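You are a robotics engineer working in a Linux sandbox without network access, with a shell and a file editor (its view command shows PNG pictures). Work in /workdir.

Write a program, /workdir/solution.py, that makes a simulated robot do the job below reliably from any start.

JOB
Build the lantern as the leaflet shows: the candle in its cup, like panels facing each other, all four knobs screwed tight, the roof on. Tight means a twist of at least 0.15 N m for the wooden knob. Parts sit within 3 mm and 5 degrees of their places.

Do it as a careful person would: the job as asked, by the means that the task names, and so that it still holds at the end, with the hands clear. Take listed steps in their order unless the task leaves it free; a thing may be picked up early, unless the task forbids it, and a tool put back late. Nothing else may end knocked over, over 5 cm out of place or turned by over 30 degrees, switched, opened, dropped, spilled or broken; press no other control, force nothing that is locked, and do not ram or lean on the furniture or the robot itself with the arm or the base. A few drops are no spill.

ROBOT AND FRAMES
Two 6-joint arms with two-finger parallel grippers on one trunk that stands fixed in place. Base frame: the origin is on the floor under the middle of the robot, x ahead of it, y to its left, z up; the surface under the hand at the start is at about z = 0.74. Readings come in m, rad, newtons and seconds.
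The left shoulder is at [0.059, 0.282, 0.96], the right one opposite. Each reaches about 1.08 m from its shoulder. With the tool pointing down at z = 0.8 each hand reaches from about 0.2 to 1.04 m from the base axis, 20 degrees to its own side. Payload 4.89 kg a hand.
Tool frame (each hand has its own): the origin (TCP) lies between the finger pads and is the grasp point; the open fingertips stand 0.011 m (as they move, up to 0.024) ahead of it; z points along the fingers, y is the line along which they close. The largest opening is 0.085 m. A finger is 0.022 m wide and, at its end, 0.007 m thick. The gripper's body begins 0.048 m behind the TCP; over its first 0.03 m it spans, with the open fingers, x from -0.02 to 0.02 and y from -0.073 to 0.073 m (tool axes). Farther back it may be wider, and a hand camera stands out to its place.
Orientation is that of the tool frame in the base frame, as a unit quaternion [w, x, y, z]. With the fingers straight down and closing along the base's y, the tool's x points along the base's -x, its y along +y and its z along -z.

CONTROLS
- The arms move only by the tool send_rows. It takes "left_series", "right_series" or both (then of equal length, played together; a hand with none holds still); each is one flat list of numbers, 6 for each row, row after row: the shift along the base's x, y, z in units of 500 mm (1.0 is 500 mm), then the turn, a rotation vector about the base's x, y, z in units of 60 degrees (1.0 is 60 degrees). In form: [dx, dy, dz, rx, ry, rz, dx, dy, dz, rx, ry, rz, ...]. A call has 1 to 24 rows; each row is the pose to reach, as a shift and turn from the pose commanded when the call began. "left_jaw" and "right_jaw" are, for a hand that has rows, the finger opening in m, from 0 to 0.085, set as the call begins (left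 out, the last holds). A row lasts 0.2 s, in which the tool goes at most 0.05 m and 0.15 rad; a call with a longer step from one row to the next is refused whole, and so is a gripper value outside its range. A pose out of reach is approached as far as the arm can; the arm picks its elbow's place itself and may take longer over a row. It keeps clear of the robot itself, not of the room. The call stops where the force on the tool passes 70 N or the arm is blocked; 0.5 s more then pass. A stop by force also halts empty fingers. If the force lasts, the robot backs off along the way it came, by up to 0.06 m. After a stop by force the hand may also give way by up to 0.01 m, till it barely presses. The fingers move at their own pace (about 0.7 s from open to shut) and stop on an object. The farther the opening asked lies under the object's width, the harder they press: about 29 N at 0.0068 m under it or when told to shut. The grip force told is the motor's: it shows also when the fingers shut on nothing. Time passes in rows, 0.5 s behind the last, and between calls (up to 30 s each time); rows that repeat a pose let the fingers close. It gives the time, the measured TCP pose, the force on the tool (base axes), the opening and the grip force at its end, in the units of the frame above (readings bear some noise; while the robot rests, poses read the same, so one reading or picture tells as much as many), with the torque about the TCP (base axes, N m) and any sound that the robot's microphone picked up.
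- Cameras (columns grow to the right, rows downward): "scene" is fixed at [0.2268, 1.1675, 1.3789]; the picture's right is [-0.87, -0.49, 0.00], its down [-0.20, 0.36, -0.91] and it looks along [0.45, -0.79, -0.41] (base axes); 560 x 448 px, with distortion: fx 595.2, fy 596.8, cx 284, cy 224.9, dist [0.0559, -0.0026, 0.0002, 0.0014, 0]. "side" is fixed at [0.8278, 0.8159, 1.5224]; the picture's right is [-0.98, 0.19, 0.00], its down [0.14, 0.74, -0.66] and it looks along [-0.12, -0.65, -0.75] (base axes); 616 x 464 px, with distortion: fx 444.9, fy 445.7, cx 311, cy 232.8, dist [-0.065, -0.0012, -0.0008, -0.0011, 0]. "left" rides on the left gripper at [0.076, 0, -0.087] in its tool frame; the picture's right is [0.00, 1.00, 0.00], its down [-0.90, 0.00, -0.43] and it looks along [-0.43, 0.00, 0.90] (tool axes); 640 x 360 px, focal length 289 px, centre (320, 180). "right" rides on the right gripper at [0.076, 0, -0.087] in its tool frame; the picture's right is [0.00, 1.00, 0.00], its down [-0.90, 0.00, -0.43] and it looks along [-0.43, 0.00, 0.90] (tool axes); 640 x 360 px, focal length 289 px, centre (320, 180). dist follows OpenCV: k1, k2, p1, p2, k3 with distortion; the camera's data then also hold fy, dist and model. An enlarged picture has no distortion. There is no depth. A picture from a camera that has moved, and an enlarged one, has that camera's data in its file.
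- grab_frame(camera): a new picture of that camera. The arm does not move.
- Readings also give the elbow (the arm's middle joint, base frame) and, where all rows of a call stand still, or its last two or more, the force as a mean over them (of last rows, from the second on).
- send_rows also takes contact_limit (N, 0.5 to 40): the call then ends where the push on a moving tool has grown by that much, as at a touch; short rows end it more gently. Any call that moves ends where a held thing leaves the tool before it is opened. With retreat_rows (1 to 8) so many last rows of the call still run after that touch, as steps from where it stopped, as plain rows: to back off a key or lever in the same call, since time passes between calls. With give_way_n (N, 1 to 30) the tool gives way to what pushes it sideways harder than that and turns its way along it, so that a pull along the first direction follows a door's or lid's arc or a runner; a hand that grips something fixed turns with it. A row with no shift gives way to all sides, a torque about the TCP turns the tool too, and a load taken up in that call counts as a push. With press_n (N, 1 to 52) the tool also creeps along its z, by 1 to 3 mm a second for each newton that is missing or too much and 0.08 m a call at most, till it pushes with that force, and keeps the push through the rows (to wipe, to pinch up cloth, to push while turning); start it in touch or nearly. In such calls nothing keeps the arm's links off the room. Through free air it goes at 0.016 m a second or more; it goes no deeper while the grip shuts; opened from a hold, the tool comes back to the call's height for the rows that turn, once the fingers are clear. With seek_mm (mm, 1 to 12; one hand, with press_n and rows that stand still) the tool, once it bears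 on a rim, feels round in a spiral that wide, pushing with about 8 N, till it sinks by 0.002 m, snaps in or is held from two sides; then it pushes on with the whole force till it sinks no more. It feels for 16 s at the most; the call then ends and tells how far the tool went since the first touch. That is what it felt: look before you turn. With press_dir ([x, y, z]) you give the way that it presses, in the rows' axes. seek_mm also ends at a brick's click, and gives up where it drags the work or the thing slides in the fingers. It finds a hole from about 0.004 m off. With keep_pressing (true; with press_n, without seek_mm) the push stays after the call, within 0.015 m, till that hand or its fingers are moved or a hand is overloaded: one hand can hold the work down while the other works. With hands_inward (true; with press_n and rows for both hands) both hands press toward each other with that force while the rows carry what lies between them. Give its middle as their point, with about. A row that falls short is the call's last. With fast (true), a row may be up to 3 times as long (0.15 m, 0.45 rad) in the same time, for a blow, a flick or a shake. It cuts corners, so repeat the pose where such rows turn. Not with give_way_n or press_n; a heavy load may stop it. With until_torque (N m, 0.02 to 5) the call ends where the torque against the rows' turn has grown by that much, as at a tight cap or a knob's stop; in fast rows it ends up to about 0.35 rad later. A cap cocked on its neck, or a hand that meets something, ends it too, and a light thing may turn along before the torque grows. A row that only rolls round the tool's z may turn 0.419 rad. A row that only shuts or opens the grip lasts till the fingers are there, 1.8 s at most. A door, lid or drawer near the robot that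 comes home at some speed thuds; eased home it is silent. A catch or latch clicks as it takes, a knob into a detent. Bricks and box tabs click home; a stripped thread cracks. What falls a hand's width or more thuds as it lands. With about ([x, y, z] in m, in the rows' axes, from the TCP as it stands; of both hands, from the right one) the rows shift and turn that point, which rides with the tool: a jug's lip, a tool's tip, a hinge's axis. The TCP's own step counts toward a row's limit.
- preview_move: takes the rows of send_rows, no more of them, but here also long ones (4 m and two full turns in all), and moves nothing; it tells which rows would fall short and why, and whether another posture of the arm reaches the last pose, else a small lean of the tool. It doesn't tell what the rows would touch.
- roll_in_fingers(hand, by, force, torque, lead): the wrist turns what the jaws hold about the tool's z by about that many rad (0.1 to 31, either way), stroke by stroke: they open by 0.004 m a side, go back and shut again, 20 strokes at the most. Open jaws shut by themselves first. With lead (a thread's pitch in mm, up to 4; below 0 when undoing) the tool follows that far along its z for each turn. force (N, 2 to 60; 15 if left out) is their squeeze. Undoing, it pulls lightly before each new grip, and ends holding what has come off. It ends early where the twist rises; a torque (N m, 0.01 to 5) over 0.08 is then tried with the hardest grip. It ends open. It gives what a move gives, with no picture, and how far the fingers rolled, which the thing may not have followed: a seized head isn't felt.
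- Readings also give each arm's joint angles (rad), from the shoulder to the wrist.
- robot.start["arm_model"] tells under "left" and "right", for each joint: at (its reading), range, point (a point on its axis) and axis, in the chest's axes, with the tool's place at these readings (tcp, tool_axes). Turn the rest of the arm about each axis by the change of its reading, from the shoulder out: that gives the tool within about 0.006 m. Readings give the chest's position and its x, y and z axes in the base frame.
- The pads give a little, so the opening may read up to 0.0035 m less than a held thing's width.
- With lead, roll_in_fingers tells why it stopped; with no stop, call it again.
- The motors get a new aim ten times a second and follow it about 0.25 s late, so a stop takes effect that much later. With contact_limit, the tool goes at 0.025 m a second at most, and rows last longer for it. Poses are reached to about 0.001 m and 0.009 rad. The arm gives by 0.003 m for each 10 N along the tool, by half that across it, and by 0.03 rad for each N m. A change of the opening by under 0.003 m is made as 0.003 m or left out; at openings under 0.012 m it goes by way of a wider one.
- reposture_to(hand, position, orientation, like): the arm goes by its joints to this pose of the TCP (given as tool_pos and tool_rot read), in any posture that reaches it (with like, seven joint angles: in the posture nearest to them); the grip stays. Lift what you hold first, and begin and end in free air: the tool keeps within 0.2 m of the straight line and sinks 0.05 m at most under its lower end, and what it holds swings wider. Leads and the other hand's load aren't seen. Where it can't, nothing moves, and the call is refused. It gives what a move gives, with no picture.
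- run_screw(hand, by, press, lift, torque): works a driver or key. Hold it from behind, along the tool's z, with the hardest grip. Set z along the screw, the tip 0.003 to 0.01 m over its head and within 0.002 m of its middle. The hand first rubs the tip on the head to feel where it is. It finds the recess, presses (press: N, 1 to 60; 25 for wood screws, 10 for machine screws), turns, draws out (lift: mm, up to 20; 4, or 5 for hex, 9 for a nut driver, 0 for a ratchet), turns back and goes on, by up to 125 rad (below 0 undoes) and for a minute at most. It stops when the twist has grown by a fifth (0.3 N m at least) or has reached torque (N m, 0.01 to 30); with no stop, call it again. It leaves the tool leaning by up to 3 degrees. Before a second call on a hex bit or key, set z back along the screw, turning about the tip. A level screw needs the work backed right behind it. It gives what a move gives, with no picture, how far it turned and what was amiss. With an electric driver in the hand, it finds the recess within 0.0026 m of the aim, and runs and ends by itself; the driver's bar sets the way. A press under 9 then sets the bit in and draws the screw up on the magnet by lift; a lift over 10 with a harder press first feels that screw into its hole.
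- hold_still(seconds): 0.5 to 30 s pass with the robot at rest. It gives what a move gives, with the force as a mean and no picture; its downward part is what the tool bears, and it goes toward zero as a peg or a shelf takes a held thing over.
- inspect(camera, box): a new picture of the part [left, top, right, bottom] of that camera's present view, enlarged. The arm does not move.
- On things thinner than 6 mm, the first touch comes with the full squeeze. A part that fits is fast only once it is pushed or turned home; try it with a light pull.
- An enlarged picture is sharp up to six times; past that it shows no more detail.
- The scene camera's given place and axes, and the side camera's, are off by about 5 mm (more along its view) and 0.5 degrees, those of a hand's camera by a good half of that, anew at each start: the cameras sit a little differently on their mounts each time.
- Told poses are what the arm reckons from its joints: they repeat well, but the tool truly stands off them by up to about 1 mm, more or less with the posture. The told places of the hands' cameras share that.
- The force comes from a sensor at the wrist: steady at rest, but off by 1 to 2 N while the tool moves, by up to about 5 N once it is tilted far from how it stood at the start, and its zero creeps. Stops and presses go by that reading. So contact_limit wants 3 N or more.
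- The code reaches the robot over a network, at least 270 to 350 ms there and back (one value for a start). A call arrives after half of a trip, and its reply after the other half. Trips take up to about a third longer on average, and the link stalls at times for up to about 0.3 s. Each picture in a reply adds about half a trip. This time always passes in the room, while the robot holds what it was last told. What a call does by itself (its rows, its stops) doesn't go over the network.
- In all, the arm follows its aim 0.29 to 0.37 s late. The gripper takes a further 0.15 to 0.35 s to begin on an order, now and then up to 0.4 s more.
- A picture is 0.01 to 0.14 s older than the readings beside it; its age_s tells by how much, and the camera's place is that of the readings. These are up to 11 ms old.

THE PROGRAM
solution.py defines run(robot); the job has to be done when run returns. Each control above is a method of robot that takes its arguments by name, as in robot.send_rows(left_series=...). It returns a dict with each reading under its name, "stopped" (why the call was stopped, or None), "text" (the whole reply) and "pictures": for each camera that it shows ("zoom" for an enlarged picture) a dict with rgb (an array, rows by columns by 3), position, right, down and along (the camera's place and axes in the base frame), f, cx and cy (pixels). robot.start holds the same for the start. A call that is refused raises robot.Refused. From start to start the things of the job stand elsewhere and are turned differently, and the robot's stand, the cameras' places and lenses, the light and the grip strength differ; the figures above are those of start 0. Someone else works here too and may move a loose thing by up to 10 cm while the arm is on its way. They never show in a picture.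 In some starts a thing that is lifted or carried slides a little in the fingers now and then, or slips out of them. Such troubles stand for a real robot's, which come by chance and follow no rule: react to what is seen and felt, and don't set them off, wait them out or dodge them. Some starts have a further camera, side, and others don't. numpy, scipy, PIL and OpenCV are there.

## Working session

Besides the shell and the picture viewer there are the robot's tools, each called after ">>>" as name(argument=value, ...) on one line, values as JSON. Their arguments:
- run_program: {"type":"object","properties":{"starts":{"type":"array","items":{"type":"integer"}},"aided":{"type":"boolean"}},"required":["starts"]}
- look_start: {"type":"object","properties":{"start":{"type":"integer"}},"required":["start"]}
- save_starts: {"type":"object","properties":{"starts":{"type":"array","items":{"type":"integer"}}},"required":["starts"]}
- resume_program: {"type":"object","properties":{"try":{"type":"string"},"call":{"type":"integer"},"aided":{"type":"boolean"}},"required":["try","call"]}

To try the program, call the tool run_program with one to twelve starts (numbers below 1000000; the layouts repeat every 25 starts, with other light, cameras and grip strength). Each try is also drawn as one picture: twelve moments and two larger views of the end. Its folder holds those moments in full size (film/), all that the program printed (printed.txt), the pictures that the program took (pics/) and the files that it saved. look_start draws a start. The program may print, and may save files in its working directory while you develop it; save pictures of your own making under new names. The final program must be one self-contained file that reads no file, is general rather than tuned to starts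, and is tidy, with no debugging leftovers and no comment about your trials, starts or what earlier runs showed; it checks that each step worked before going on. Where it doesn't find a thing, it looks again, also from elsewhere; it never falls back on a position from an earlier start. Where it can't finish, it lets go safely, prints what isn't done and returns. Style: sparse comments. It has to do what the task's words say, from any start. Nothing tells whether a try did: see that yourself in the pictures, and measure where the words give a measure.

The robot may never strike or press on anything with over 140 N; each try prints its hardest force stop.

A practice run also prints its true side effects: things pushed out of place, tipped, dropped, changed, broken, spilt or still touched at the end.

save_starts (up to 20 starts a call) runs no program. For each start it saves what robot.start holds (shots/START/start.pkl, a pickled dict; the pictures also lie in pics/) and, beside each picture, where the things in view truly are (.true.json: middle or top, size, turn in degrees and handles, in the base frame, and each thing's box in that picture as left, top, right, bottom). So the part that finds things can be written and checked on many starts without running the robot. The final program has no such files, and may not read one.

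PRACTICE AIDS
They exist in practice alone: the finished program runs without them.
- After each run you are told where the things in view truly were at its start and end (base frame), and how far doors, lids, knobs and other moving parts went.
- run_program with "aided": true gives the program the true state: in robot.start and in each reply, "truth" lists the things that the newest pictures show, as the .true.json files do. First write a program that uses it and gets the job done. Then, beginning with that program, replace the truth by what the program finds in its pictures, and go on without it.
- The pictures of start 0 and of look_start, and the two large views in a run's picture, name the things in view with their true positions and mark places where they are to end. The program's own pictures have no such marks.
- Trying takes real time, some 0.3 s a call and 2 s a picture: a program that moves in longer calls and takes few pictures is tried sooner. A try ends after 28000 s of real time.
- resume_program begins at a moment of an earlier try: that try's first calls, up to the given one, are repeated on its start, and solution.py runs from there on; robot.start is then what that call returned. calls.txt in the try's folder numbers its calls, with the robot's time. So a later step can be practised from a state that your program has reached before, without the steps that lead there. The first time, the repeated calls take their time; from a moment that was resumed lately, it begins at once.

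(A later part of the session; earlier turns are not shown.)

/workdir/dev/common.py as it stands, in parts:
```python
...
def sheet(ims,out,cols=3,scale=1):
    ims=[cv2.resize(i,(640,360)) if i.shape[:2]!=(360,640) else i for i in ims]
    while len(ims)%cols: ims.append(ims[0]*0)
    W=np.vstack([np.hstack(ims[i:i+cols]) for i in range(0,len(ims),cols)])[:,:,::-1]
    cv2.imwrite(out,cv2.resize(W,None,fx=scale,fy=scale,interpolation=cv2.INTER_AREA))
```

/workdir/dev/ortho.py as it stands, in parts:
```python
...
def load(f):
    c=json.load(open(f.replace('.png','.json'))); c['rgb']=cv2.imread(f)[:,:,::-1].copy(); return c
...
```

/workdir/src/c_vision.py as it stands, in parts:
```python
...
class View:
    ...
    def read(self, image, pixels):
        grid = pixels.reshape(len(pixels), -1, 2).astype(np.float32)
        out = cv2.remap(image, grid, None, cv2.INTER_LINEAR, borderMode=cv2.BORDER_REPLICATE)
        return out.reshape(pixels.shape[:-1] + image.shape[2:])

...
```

```bash
cd /workdir && cat dev/common.py dev/shapes0.py dev/kin.py dev/ex_lib.py solution.py lay.py mont.py
```

```text
import glob,json,pickle,time,sys
for _f in sorted(glob.glob('/workdir/src/*.py')): exec(compile(open(_f).read(),_f,'exec'))
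np.set_printoptions(precision=2,suppress=True,linewidth=170)
def loadpic(f):
    c=json.load(open(f.replace('.png','.json'))); c['rgb']=cv2.imread(f)[:,:,::-1].copy(); return c
def at(x,y,yaw,z=0.74): return pose((x,y,z),(0,0,yaw*DEG))
def draw(v,items,im=None):
    im=v.rgb.copy() if im is None else im
    for sh,T in items:
        P,_=visible_outline(v,sh,T,[])
        for p in v.project(apply(T,P)): cv2.circle(im,tuple(np.round(p*16).astype(int)),10,(255,0,0),-1,cv2.LINE_AA,4)
    return im
def sheet(ims,out,cols=3,scale=1):
    ims=[cv2.resize(i,(640,360)) if i.shape[:2]!=(360,640) else i for i in ims]
    while len(ims)%cols: ims.append(ims[0]*0)
    W=np.vstack([np.hstack(ims[i:i+cols]) for i in range(0,len(ims),cols)])[:,:,::-1]
    cv2.imwrite(out,cv2.resize(W,None,fx=scale,fy=scale,interpolation=cv2.INTER_AREA))
def base_shape(side=156,top=24,pad=160,padh=4,pitch=55,pocket=26,recess=27,shank=2.7,tip=3.0,tipz=142,flat=2.0,cham=148.5):
    rods=square(2*pitch,0)[:,:2]
    solids=[box((-pad/2,pad/2),(-pad/2,pad/2),(0,padh)),box((-side/2,side/2),(-side/2,side/2),(padh,top))]
    edges=facets(square(side,padh),square(side,top))+loop(square(pad,0))+loop(ring(recess,top))
    cones=[]
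    for at in rods:
        solids.append(np.vstack([ring(shank,top,12,at),ring(shank,150,12,at)*[1,1,1]]))
        edges+=loop(square(pocket,top,at))+loop(ring(flat,150,12,at))+loop(ring(tip,tipz,12,at))
        cones+=[(*at,shank,top,shank,tipz),(*at,tip,tipz,tip,cham)]
    return Shape(solids,edges,cones,4)
def post_shape(side=24,groove=7.0,depth=5,bore=3.6,h=110):
    s,g,d=side/2,groove/2,side/2-depth
    o=np.vstack(quarters([(s,-g,0),(d,-g,0),(d,g,0),(s,g,0),(s,s,0)]))
    solids=[box((-d,d),(-d,d),(0,h))]+quarters(box((g,s),(g,s),(0,h)))
    return Shape(solids,facets(o,o+[0,0,h])+loop(ring(bore,h,16)),spacing=2.5)
def cup_shape(r=26,ri=23,h=18,floor=3):
    return Shape([np.vstack([ring(r,0),ring(r,h)])],loop(ring(r,0))+loop(ring(r,h))+loop(ring(ri,h)),[(0,0,r,0,r,h)])
def candle_shape(r=21,h=58.5,rt=20,ht=60,fl=4,fz=66):
    return Shape([np.vstack([ring(r,0),ring(r,h),ring(rt,ht)])],loop(ring(r,0))+loop(ring(rt,ht)),[(0,0,r,0,r,h),(0,0,fl,fz,0.8,76)])
def knob_shape(r0=9.5,r1=13.4,r2=8.2,z1=3,z2=19,h=26):
    rs=[ring(r0,0,8),ring(r1,z1,8),ring(r1,z2,8),ring(r2,h,8)]
    return Shape([np.vstack(rs)],facets(*rs),spacing=2)
def roof_shape(side=76,z0=6,z1=8,top=20,z2=43,r=8,z3=60,spig=58):
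    rs=[square(side,z0),square(side,z1),square(top,z2)]
    return Shape([np.vstack(rs),np.vstack([ring(r,z2,16),ring(r,62,16)]),box((-spig/2,spig/2),(-spig/2,spig/2),(0,z0))],facets(*rs)+loop(ring(r,z2,16)),[(0,0,r,z2,r,z3)])
def frame_shape(side=150,win=62,h=12,pitch=55,hole=3.6):
    e=facets(square(side,0),square(side,h))+facets(square(win,0),square(win,h))
    for at in square(2*pitch,0)[:,:2]: e+=loop(ring(hole,h,12,at))
    return Shape(quarters(box((win/2,side/2),(-side/2,side/2),(0,h))),e,spacing=4)
def panel_shape(w=93,h=105,t=6,c=2.5):
    o=np.array([(w/2-c,0,0),(w/2,0,c),(w/2,0,h-c),(w/2-c,0,h),(c-w/2,0,h),(-w/2,0,h-c),(-w/2,0,c),(c-w/2,0,0)])
    rs=[o+[0,-t/2,0],o+[0,t/2,0]]
    return Shape([np.vstack(rs)],facets(*rs),spacing=4,period=180)
def pads_shape(y=42.65,t=6.6,tip=11.0,L=37.5,w=11.0,r=4.0):
    a=np.linspace(0,np.pi/2,4)
    corner=np.c_[w-r+r*np.cos(a),0*a,tip-r+r*np.sin(a)]
    o=np.vstack([(w,0,tip-L),corner,corner[::-1]*[-1,1,1],(-w,0,tip-L)])
    solids=[];edges=[]
    for s in (1,-1):
        rs=[o+[0,s*y,0],o+[0,s*(y+t),0]]
        solids.append(np.vstack(rs)); edges+=loop(rs[0])[:-2]+loop(rs[1])[:4]+[(rs[0][0],rs[1][0])]+[(rs[0][-2],rs[0][-2]-[0,0,20])]
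    return Shape(solids,edges,spacing=1.2)
def pads_shape(y=42.7,y1=43.8,y2=49.3,tip=10.0,back=-27.5,w=11.0,r=4.5):
    a=np.linspace(0,np.pi/2,4)
    corner=np.c_[w-r+r*np.cos(a),0*a,tip-r+r*np.sin(a)]
    o=np.vstack([(w,0,back),corner,corner[::-1]*[-1,1,1],(-w,0,back)])
    edges=[]
    for s in (1,-1):
        f,i,u=(o+[0,s*v,0] for v in (y,y1,y2))
        edges+=loop(f)[4:8]+[(f[-2],f[-2]-[0,0,20]),(i[0],i[1]),(u[0],u[1]),(i[0],u[0]),(i[2],u[2])]
    return Shape([box((0,1),(0,1),(-200,-199))],edges,spacing=1.2)
import numpy as np
from scipy.spatial.transform import Rotation as Rot
DOWN=np.diag([-1.,1.,-1.])
def rz(a): return Rot.from_rotvec([0,0,a]).as_matrix()
def ry(a): return Rot.from_rotvec([0,a,0]).as_matrix()
def rx(a): return Rot.from_rotvec([a,0,0]).as_matrix()
def ik(hand,p,R):
    s=1 if hand=='left' else -1
    M=np.array([1,s,1.])
    p=p*M; z=R[:,2]*M; x=R[:,0]*M
    w=p-0.2418*z-[0.06,0.42,0.96]
    r=np.hypot(w[0],w[1])
    psi=np.arctan2(w[1],w[0])+np.arcsin(0.134/r)
    f=np.array([np.cos(psi),np.sin(psi),0]); n=np.array([-f[1],f[0],0])
    a=np.cross(z,n); a/=np.linalg.norm(a)
    w1=w-0.1*a
    u,v=w1@f,w1[2]
    d=np.hypot(u,v)
    c=(d*d-0.425**2-0.392**2)/(2*0.425*0.392)
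    q4=np.arccos(np.clip(c,-1,1))
    q2=np.arctan2(u,v)-np.arctan2(0.392*np.sin(q4),0.425+0.392*np.cos(q4))
    q5=q2+q4-np.arctan2(-a[2],a@f)
    q6=np.arccos(-z@n)
    q7=np.arctan2(-x@np.cross(a,z),-x@a)
    return np.array([-psi,q2,0,q4,q5,q6,q7]),d
def fk(m,q):
    p=np.array(m['tcp']);R=np.array(m['tool_axes']).T
    for j in range(6,-1,-1):
        ax=np.array(m['axis'][j])
        if not ax.any(): continue
        Q=Rot.from_rotvec(ax/np.linalg.norm(ax)*(q[j]-m['at'][j])).as_matrix()
        o=np.array(m['point'][j]); p=o+Q@(p-o); R=Q@R
    return p+[0,0,0.96],R
if __name__=='__main__':
    import pickle
    st=pickle.load(open('shots/0/start.pkl','rb'))
    for h in('left','right'):
        m=st['arm_model'][h]
        for k in range(3):
            q=np.array(m['at'])+np.random.uniform(-.5,.5,7)*[1,1,0,1,1,1,3]
            p,R=fk(m,q); print(h,q.round(3),ik(h,p,R)[0].round(3))
import numpy as np
from scipy.spatial.transform import Rotation as Rot
DOWN=np.diag([-1.,1.,-1.])
def rz(a): return Rot.from_rotvec([0,0,a]).as_matrix()
def ry(a): return Rot.from_rotvec([0,a,0]).as_matrix()
def rx(a): return Rot.from_rotvec([a,0,0]).as_matrix()
D=np.radians
CAM_T=np.array([0.0763,0,-0.0872]); _a=D(25.48)
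CAM_R=np.array([[0,1,0],[-np.cos(_a),0,-np.sin(_a)],[-np.sin(_a),0,np.cos(_a)]]).T
class X:
    def __init__(s,robot):
        s.r=robot; s.last=robot.start; s.n=0
    def pose(s,h):
        q=s.last[h+'_tool_rot']
        return np.array(s.last[h+'_tool_pos']),Rot.from_quat([q[1],q[2],q[3],q[0]]).as_matrix()
    def go(s,h,p,R=None,jaw=None,step=0.04,**kw):
        p0,R0=s.pose(h)
        if R is None: R=R0
        d=np.array(p)-p0; w=Rot.from_matrix(R@R0.T).as_rotvec()
        n=int(max(1,np.ceil(np.linalg.norm(d)/step),np.ceil(np.linalg.norm(w)/0.13)))
        k=int(np.ceil(n/24)); m=int(np.ceil(n/k))
        for c in range(k):
            rows=[np.r_[d/k*(i+1)/m/0.5,w/k*(i+1)/m/D(60)] for i in range(m)]
            a={h+'_series':[float(v) for v in np.ravel(rows)]}
            if jaw is not None: a[h+'_jaw']=jaw
            s.last=s.r.send_rows(**a,**kw)
            if s.last['stopped']: print('STOP',s.last['stopped']); break
        return s.last
    def campose(s,t,dist,az,pitch):
        R=rz(D(az))@ry(-D(pitch-25.48))@DOWN
        c=np.array(t)-(R@CAM_R)[:,2]*dist
        return c-R@CAM_T,R
    def zoom(s,h,t,size):
        p,R=s.pose(h); c=p+R@CAM_T; v=(R@CAM_R).T@(np.array(t)-c)
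        u,w=320+289.3*v[0]/v[2],180+289.3*v[1]/v[2]; hh=289.3*size/v[2]/2; ww=hh*16/9
        box=[int(max(0,u-ww)),int(max(0,w-hh)),int(min(640,u+ww)),int(min(360,w+hh))]
        return s.r.inspect(camera=h,box=box)
import numpy as np
from scipy.spatial.transform import Rotation as Rot
DOWN=np.diag([-1.,1.,-1.])
def rz(a): return Rot.from_rotvec([0,0,a]).as_matrix()
def ry(a): return Rot.from_rotvec([0,a,0]).as_matrix()
def rx(a): return Rot.from_rotvec([a,0,0]).as_matrix()
D=np.radians
CAM_T=np.array([0.0763,0,-0.0872]); _a=D(25.48)
CAM_R=np.array([[0,1,0],[-np.cos(_a),0,-np.sin(_a)],[-np.sin(_a),0,np.cos(_a)]]).T
class X:
    def __init__(s,robot):
        s.r=robot; s.last=robot.start; s.n=0
    def pose(s,h):
        q=s.last[h+'_tool_rot']
        return np.array(s.last[h+'_tool_pos']),Rot.from_quat([q[1],q[2],q[3],q[0]]).as_matrix()
    def go(s,h,p,R=None,jaw=None,step=0.04,**kw):
        p0,R0=s.pose(h)
        if R is None: R=R0
        d=np.array(p)-p0; w=Rot.from_matrix(R@R0.T).as_rotvec()
        n=int(max(1,np.ceil(np.linalg.norm(d)/step),np.ceil(np.linalg.norm(w)/0.13)))
        k=int(np.ceil(n/24)); m=int(np.ceil(n/k))
        for c in range(k):
            rows=[np.r_[d/k*(i+1)/m/0.5,w/k*(i+1)/m/D(60)] for i in range(m)]
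            a={h+'_series':[float(v) for v in np.ravel(rows)]}
            if jaw is not None: a[h+'_jaw']=jaw
            s.last=s.r.send_rows(**a,**kw)
            if s.last['stopped']: print('STOP',s.last['stopped']); break
        return s.last
    def campose(s,t,dist,az,pitch):
        R=rz(D(az))@ry(-D(pitch-25.48))@DOWN
        c=np.array(t)-(R@CAM_R)[:,2]*dist
        return c-R@CAM_T,R
    def zoom(s,h,t,size):
        p,R=s.pose(h); c=p+R@CAM_T; v=(R@CAM_R).T@(np.array(t)-c)
        u,w=320+289.3*v[0]/v[2],180+289.3*v[1]/v[2]; hh=289.3*size/v[2]/2; ww=hh*16/9
        box=[int(max(0,u-ww)),int(max(0,w-hh)),int(min(640,u+ww)),int(min(360,w+hh))]
        return s.r.inspect(camera=h,box=box)
def ik(hand,p,R):
    s=1 if hand=='left' else -1
    M=np.array([1,s,1.])
    p=p*M; z=R[:,2]*M; x=R[:,0]*M
    w=p-0.2418*z-[0.06,0.42,0.96]
    r=np.hypot(w[0],w[1])
    psi=np.arctan2(w[1],w[0])+np.arcsin(0.134/r)
    f=np.array([np.cos(psi),np.sin(psi),0]); n=np.array([-f[1],f[0],0])
    a=np.cross(z,n); a/=np.linalg.norm(a)
    w1=w-0.1*a
    u,v=w1@f,w1[2]
    d=np.hypot(u,v)
    c=(d*d-0.425**2-0.392**2)/(2*0.425*0.392)
    q4=np.arccos(np.clip(c,-1,1))
    q2=np.arctan2(u,v)-np.arctan2(0.392*np.sin(q4),0.425+0.392*np.cos(q4))
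    q5=q2+q4-np.arctan2(-a[2],a@f)
    q6=np.arccos(-z@n)
    q7=np.arctan2(-x@np.cross(a,z),-x@a)
    return np.array([-psi,q2,0,q4,q5,q6,q7]),d
import pickle
def run(robot):
    x=X(robot); out=[]
    truth={}
    def keep(tag,h,r):
        p=r['pictures'].get('zoom') or r['pictures'][h]
        out.append((tag,h,p,x.last[h+'_grip_width']))
        for t in r.get('truth',[]): truth[(t['name'],tuple(t['centre']))]=t
    for t in robot.start['truth']: truth[(t['name'],tuple(t['centre']))]=t
    x.go('right',[0.45,-0.42,1.1],DOWN)
    for h,s in (('left',1),('right',-1)):
        for px,py,yaw in ((0.62,0.40,0),(0.80,0.50,-70),(0.80,0.30,-70),(0.77,0.10,-70),(0.77,0.05,70),(0.80,0.25,70),(0.82,0.45,70)):
            x.go(h,[px,s*py,1.05],rz(D(s*yaw))@DOWN)
            keep('survey',h,robot.grab_frame(camera=h))
            if yaw==0:
                keep('finger',h,robot.inspect(camera=h,box=[60,220,274,340]))
                keep('finger',h,robot.inspect(camera=h,box=[366,220,580,340]))
        if CAL:
            name='corner post' if h=='left' else 'top frame'
            t=min((t for t in truth.values() if t['name']==name),key=lambda t:np.hypot(t['centre'][0],t['centre'][1]-s*0.42))
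            c=np.array([*t['centre'][:2],t['foot_top_z'][1]])
            for az,pitch,dist in ((130,25,0),(90,10,0.08),(45,30,0),(0,10,0),(0,35,0.1),(-45,20,0),(-90,30,0.08),(-130,25,0)):
                p,R=x.campose(c,dist+(0.17 if h=='left' else 0.27),s*az,pitch)
                q,d=ik(h,p,R)
                if d>0.81 or abs(q[6])>3.0: continue
                x.go(h,p,R); x.last=robot.hold_still(seconds=0.5)
                keep('cal '+name+' %.3f %.3f %.1f'%(c[0],c[1],t['yaw']),h,x.zoom(h,c-[0,0,0.02*(h=='left')],0.08 if h=='left' else 0.2))
            x.go(h,[*x.pose(h)[0][:2],1.0]); 
        x.go(h,[0.45,s*0.42,1.1],DOWN)
    pickle.dump((out,list(truth.values())),open('data.pkl','wb'))
CAL=True
import json,glob,pickle,numpy as np
for s in range(25):
    th={}
    for f in sorted(glob.glob(f'shots/{s}/pics/*.true.json')):
        for t in json.load(open(f))['things']:
            th[(t['name'],tuple(t['centre']))]=t
    st=pickle.load(open(f'shots/{s}/start.pkl','rb'))
    print('== start',s,list(st['pictures']),'L',st['left_tool_pos'],'R',st['right_tool_pos'],'chest',st['chest position'], st['pictures']['scene']['position'])
    names={}
    for (n,c),t in th.items(): names.setdefault(n,[]).append(t)
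    for n,l in sorted(names.items()):
        print('   ',n,l[0]['size'],' '.join(f"({t['centre'][0]:.3f},{t['centre'][1]:.3f},{t['centre'][2]:.3f};{t['yaw']:.0f}{'' if t['tilt']==0 else ' T'+str(t['tilt'])})" for t in l))
import sys
from PIL import Image
def mont(files,out,cols=3,scale=1.0):
    ims=[Image.open(f).convert('RGB') for f in files]
    w=max(i.width for i in ims);h=max(i.height for i in ims)
    rows=(len(ims)+cols-1)//cols
    W=Image.new('RGB',(w*cols,h*rows))
    for k,i in enumerate(ims): W.paste(i,((k%cols)*w,(k//cols)*h))
    if scale!=1: W=W.resize((int(W.width*scale),int(W.height*scale)),Image.LANCZOS)
    W.save(out)
if __name__=='__main__':
    mont(sys.argv[4:],sys.argv[1],int(sys.argv[2]),float(sys.argv[3]))
```

View /workdir/start0/pics/000_side.png

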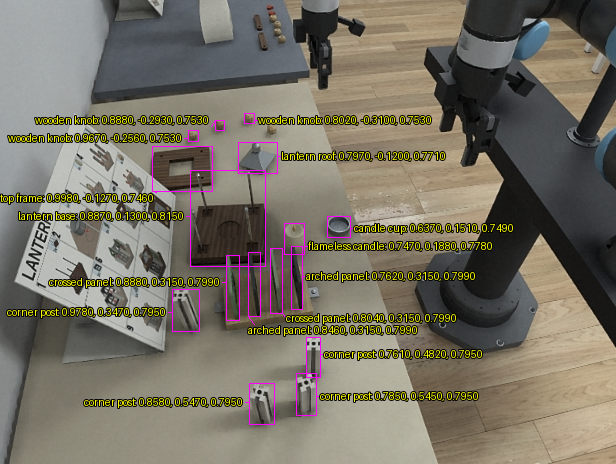

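View /workdir/m4.png

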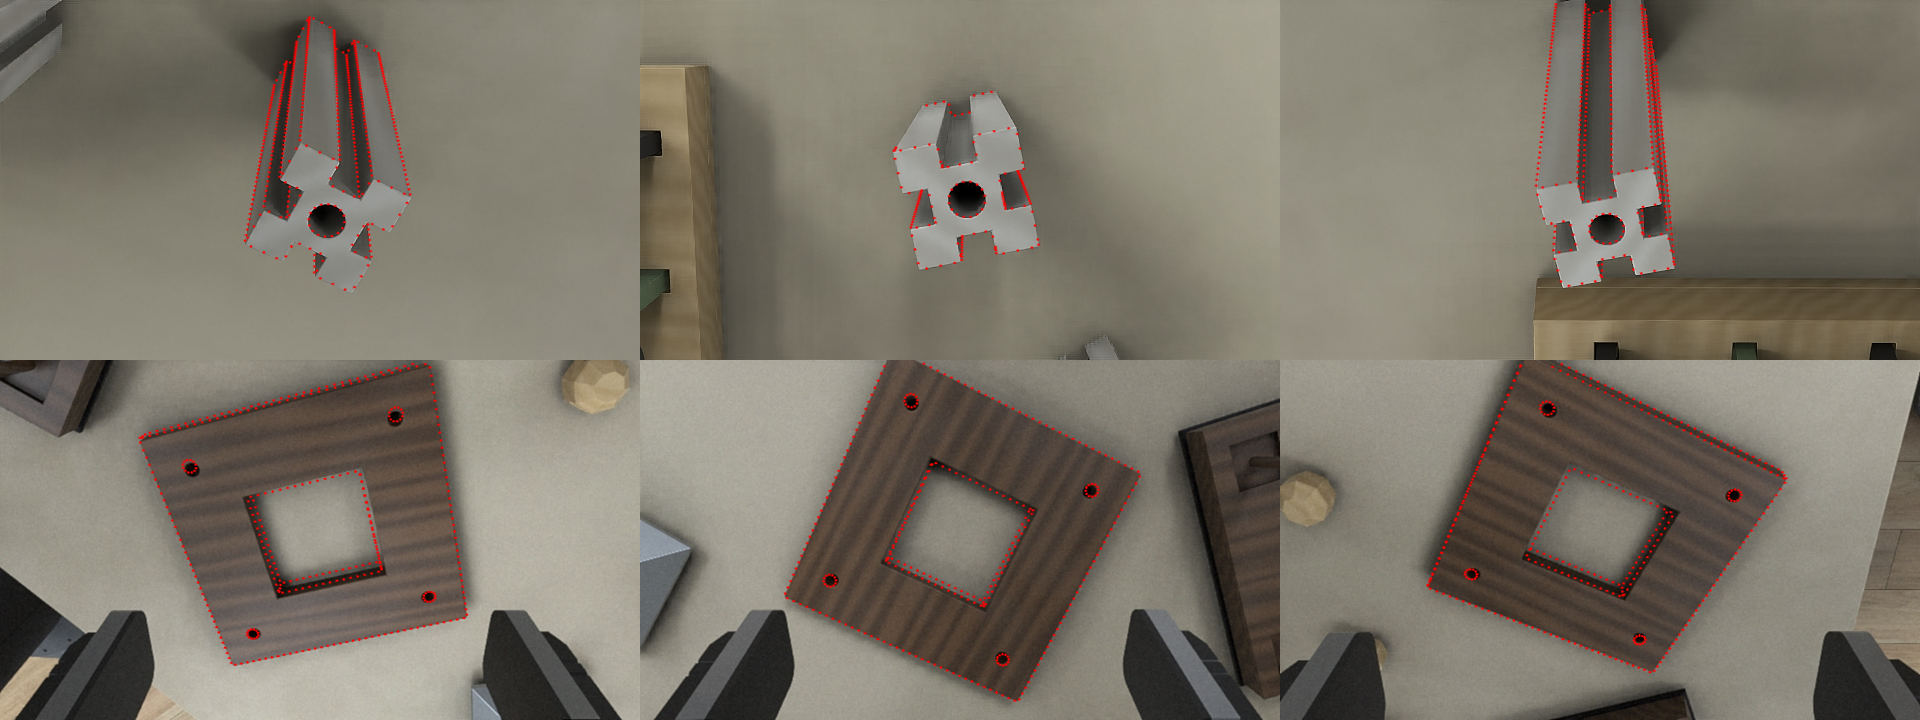

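```bash
cd /workdir && python3 lay.py | head -60; cat shots/0/pics/000_side.true.json | head -c 1500; ls runs/004_start0/pics | head -80
```

```text
== start 0 ['scene', 'right', 'left', 'side'] L [0.4847, 0.2831, 1.0726] R [0.6405, -0.0859, 1.0034] chest [-0.0001, 0.0, 0.96] [0.2268 1.1675 1.3789]
    arched panel [0.093, 0.006, 0.105] (0.762,0.315,0.799;-90) (0.846,0.315,0.799;-90)
    candle cup [0.052, 0.052, 0.018] (0.637,0.151,0.749;94)
    corner post [0.024, 0.024, 0.11] (0.761,0.482,0.795;-102) (0.785,0.545,0.795;-81) (0.978,0.347,0.795;-100) (0.858,0.547,0.795;-116)
    crossed panel [0.093, 0.006, 0.105] (0.804,0.315,0.799;-90) (0.888,0.315,0.799;-90)
    flameless candle [0.042, 0.042, 0.076] (0.747,0.188,0.778;-22)
    lantern base [0.16, 0.16, 0.15] (0.887,0.130,0.815;-97)
    lantern roof [0.076, 0.076, 0.062] (0.797,-0.120,0.771;57)
    top frame [0.15, 0.15, 0.012] (0.998,-0.127,0.746;180)
    wooden knob [0.027, 0.027, 0.026] (0.967,-0.256,0.753;-32) (0.888,-0.293,0.753;81) (0.802,-0.310,0.753;140)
== start 1 ['scene', 'right', 'left', 'side'] L [0.5321, 0.1758, 1.0755] R [0.5143, -0.2225, 1.0811] chest [-0.0002, -0.0001, 0.9599] [0.4902 1.0372 1.2925]
    arched panel [0.093, 0.006, 0.105] (0.812,0.115,0.799;-90) (0.896,0.115,0.799;-90)
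    candle cup [0.052, 0.052, 0.018] (0.704,-0.111,0.749;-156)
    corner post [0.024, 0.024, 0.11] (0.847,0.253,0.795;-117) (0.747,0.197,0.795;-91) (1.016,0.235,0.795;-70) (0.850,0.300,0.795;-61)
    crossed panel [0.093, 0.006, 0.105] (0.854,0.115,0.799;-90) (0.938,0.115,0.799;-90)
    flameless candle [0.042, 0.042, 0.076] (0.823,-0.286,0.778;63)
    lantern base [0.16, 0.16, 0.15] (0.883,-0.095,0.815;-161)
    lantern roof [0.076, 0.076, 0.062] (0.846,-0.586,0.771;-152)
    top frame [0.15, 0.15, 0.012] (1.115,-0.509,0.746;7)
    wooden knob [0.027, 0.027, 0.026] (1.052,-0.247,0.753;-13) (0.815,-0.460,0.753;-136) (0.962,-0.248,0.753;59)
== start 2 ['scene', 'right', 'left', 'side'] L [0.4981, 0.2572, 1.0414] R [0.5286, -0.1871, 1.0869] chest [0.0, 0.0, 0.9599] [ 0.1883 -0.7413  1.2325]
    arched panel [0.093, 0.006, 0.105] (0.762,0.265,0.799;-90) (0.846,0.265,0.799;-90)
    candle cup [0.052, 0.052, 0.018] (0.668,-0.286,0.749;-2)
    corner post [0.024, 0.024, 0.11] (0.910,0.353,0.795;-88) (0.689,0.455,0.795;-86) (0.818,0.424,0.795;-111) (1.010,0.481,0.795;-82)
    crossed panel [0.093, 0.006, 0.105] (0.804,0.265,0.799;-90) (0.888,0.265,0.799;-90)
    flameless candle [0.042, 0.042, 0.076] (0.718,-0.061,0.778;-159)
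    lantern base [0.16, 0.16, 0.15] (0.917,0.080,0.815;168)
    lantern roof [0.076, 0.076, 0.062] (0.899,-0.363,0.771;179)
    top frame [0.15, 0.15, 0.012] (0.947,-0.188,0.746;153)
    wooden knob [0.027, 0.027, 0.026] (0.666,-0.397,0.753;-111) (0.958,-0.476,0.753;-16) (0.768,-0.256,0.753;-168)
== start 3 ['scene', 'right', 'left', 'side'] L [0.5135, 0.2241, 1.0393] R [0.658, -0.2582, 1.0539] chest [-0.0, 0.0001, 0.96] [0.1597 0.6565 1.2961]
    arched panel [0.093, 0.006, 0.105] (0.762,0.215,0.799;-90) (0.846,0.215,0.799;-90)
    candle cup [0.052, 0.052, 0.018] (0.954,0.017,0.749;74)
    corner post [0.024, 0.024, 0.11] (0.656,0.279,0.795;-114) (0.938,0.325,0.795;-98) (1.000,0.374,0.795;-47) (0.768,0.392,0.795;-78)
    crossed panel [0.093, 0.006, 0.105] (0.804,0.215,0.799;-90) (0.888,0.215,0.799;-90)
    flameless candle [0.042, 0.042, 0.076] (0.660,-0.413,0.778;71)
    lantern base [0.16, 0.16, 0.15] (0.778,0.018,0.815;142)
    lantern roof [0.076, 0.076, 0.062] (0.868,-0.470,0.771;-41)
    top frame [0.15, 0.15, 0.012] (0.934,-0.238,0.746;-99)
    wooden knob [0.027, 0.027, 0.026] (0.794,-0.371,0.753;-178) (0.763,-0.323,0.753;-33) (0.712,-0.249,0.753;-75)
== start 4 ['scene', 'right', 'left', 'side'] L [0.6517, 0.3771, 1.0884] R [0.5734, -0.1765, 1.0259] chest [-0.0001, -0.0, 0.9601] [0.26   0.8436 1.0621]
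    arched panel [0.093, 0.006, 0.105] (0.762,0.315,0.799;-90) (0.846,0.315,0.799;-90)
    candle cup [0.052, 0.052, 0.018] (0.716,-0.383,0.749;-9)
    corner post [0.024, 0.024, 0.11] (0.762,0.452,0.795;-78) (0.845,0.495,0.795;-61) (0.982,0.341,0.795;-68) (0.990,0.459,0.795;-47)
    crossed panel [0.093, 0.006, 0.105] (0.804,0.315,0.799;-90) (0.888,0.315,0.799;-90)
    flameless candle [0.042, 0.042, 0.076] (0.898,0.107,0.778;-93)
    lantern base [0.16, 0.16, 0.15] (0.747,0.156,0.815;-72)
    lantern roof [0.076, 0.076, 0.062] (0.772,-0.270,0.771;149)
    top frame [0.15, 0.15, 0.012] (0.753,-0.067,0.746;154)
    wooden knob [0.027, 0.027, 0.026] (0.900,0.021,0.753;-97) (0.903,-0.236,0.753;-102) (0.946,-0.408,0.753;143)
== start 5 ['scene', 'right', 'left', 'side'] L [0.6476, 0.2293, 1.0104] R [0.6949, -0.2853, 1.0161] chest [0.0, 0.0001, 0.9602] [ 0.4294 -1.0329  1.1415]
    arched panel [0.093, 0.006, 0.105] (0.762,0.165,0.799;-90) (0.846,0.165,0.799;-90)
    candle cup [0.052, 0.052, 0.018] (0.665,-0.061,0.749;149)
    corner post [0.024, 0.024, 0.11] (0.654,0.222,0.795;-99) (0.906,0.413,0.795;-126) (0.954,0.234,0.795;-113) (1.024,0.377,0.795;-64)
    crossed panel [0.093, 0.006, 0.105] (0.804,0.165,0.799;-90) (0.888,0.165,0.799;-90)
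    flameless candle [0.042, 0.042, 0.076] (0.747,-0.275,0.778;81)
    lantern base [0.16, 0.16, 0.15] (0.860,-0.068,0.815;1)
    lantern roof [0.076, 0.076, 0.062] (0.967,-0.545,0.771;-122)
    top frame [0.15, 0.15, 0.012] (0.908,-0.337,0.746;97)
    wooden knob [0.027, 0.027, 0.026] (0.807,-0.548,0.753;45) (0.801,-0.465,0.753;0) (0.790,-0.342,0.753;-133)
{"time_s": 0.0, "things": [{"name": "lantern base", "centre": [0.887, 0.13, 0.815], "size": [0.16, 0.16, 0.15], "yaw": -97.0, "tilt": 0, "foot_top_z": [0.74, 0.89], "box": [190, 170, 265, 266]}, {"name": "candle cup", "centre": [0.637, 0.151, 0.749], "size": [0.052, 0.052, 0.018], "yaw": 94.0, "tilt": 0, "foot_top_z": [0.74, 0.758], "box": [327, 216, 350, 237]}, {"name": "flameless candle", "centre": [0.747, 0.188, 0.778], "size": [0.042, 0.042, 0.076], "yaw": -22.0, "tilt": 0, "foot_top_z": [0.74, 0.816], "box": [284, 223, 304, 254]}, {"name": "corner post", "centre": [0.761, 0.482, 0.795], "size": [0.024, 0.024, 0.11], "yaw": -102.0, "tilt": 0, "foot_top_z": [0.74, 0.85], "box": [306, 337, 320, 377]}, {"name": "corner post", "centre": [0.785, 0.545, 0.795], "size": [0.024, 0.024, 0.11], "yaw": -81.0, "tilt": 0, "foot_top_z": [0.74, 0.85], "box": [296, 373, 316, 415]}, {"name": "corner post", "centre": [0.978, 0.347, 0.795], "size": [0.024, 0.024, 0.11], "yaw": -100.0, "tilt": 0, "foot_top_z": [0.74, 0.85], "box": [172, 289, 199, 331]}, {"name": "corner post", "centre": [0.858, 0.547, 0.795], "size": [0.024, 0.024, 0.11], "yaw": -116.0, "tilt": 0, "foot_top_z": [0.74, 0.85], "box": [249, 383, 274, 424]}, {"name": "arched panel", "centre": [0.762, 0.315, 0.799], "size": [0.093, 0.006, 0.105], "yaw": -90.0, "tilt": 0, "foot_top_z": [0.746, 0.851], "box": [291, 246, 302, 309]}, {"name": "crossed panel", "centre": [0.804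, 0.315, 0.799], "size": [0.093, 0.006, 0.105], "yaw": -90.000_left.json
000_left.png
000_right.json
000_right.png
000_scene.json
000_scene.png
000_side.json
000_side.png
002_left.json
002_left.png
004_zoom.json
004_zoom.png
005_left.json
005_left.png
008_zoom.json
008_zoom.png
009_left.json
009_left.png
012_zoom.json
012_zoom.png
013_left.json
013_left.png
015_zoom.json
015_zoom.png
017_left.json
017_left.png
020_zoom.json
020_zoom.png
023_zoom.json
023_zoom.png
027_zoom.json
027_zoom.png
028_zoom.json
028_zoom.png
029_zoom.json
029_zoom.png
030_zoom.json
030_zoom.png
033_zoom.json
033_zoom.png
034_zoom.json
034_zoom.png
035_zoom.json
035_zoom.png
036_zoom.json
036_zoom.png
038_zoom.json
038_zoom.png
039_zoom.json
039_zoom.png
041_zoom.json
041_zoom.png
042_zoom.json
042_zoom.png
044_left.json
044_left.png
047_left.json
047_left.png
048_zoom.json
048_zoom.png
049_zoom.json
049_zoom.png
050_zoom.json
050_zoom.png
051_zoom.json
051_zoom.png
052_zoom.json
052_zoom.png
053_zoom.json
053_zoom.png
059_zoom.json
059_zoom.png
065_zoom.json
065_zoom.png
070_zoom.json
070_zoom.png
075_zoom.json
075_zoom.png
080_zoom.json
080_zoom.pngTraceback (most recent call last):
  File "/workdir/lay.py", line 12, in <module>
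    print('   ',n,l[0]['size'],' '.join(f"({t['centre'][0]:.3f},{t['centre'][1]:.3f},{t['centre'][2]:.3f};{t['yaw']:.0f}{'' if t['tilt']==0 else ' T'+str(t['tilt'])})" for t in l))
    ~~~~~^^^^^^^^^^^^^^^^^^^^^^^^^^^^^^^^^^^^^^^^^^^^^^^^^^^^^^^^^^^^^^^^^^^^^^^^^^^^^^^^^^^^^^^^^^^^^^^^^^^^^^^^^^^^^^^^^^^^^^^^^^^^^^^^^^^^^^^^^^^^^^^^^^^^^^^^^^^^^^^^^^^^^^^^^^^
BrokenPipeError: [Errno 32] Broken pipe
```

```bash
cd /workdir && rm -f m*.png && cat > /tmp/t.py <<'E'
exec(open('/workdir/dev/common.py').read())
d,tr=pickle.load(open('runs/006_start19/data.pkl','rb'))
sheet([p['rgb'] for t,h,p,w in d if t=='survey'],'m1.png',cols=4,scale=0.75)
E
python3 /tmp/t.py; python3 mont.py m2.png 4 0.75 $(ls runs/004_start0/pics/0{20,23,27,28,29,30,33,34,35,36,38,39,41,42,48,49}_zoom.png)
```

```text
(no output)
```

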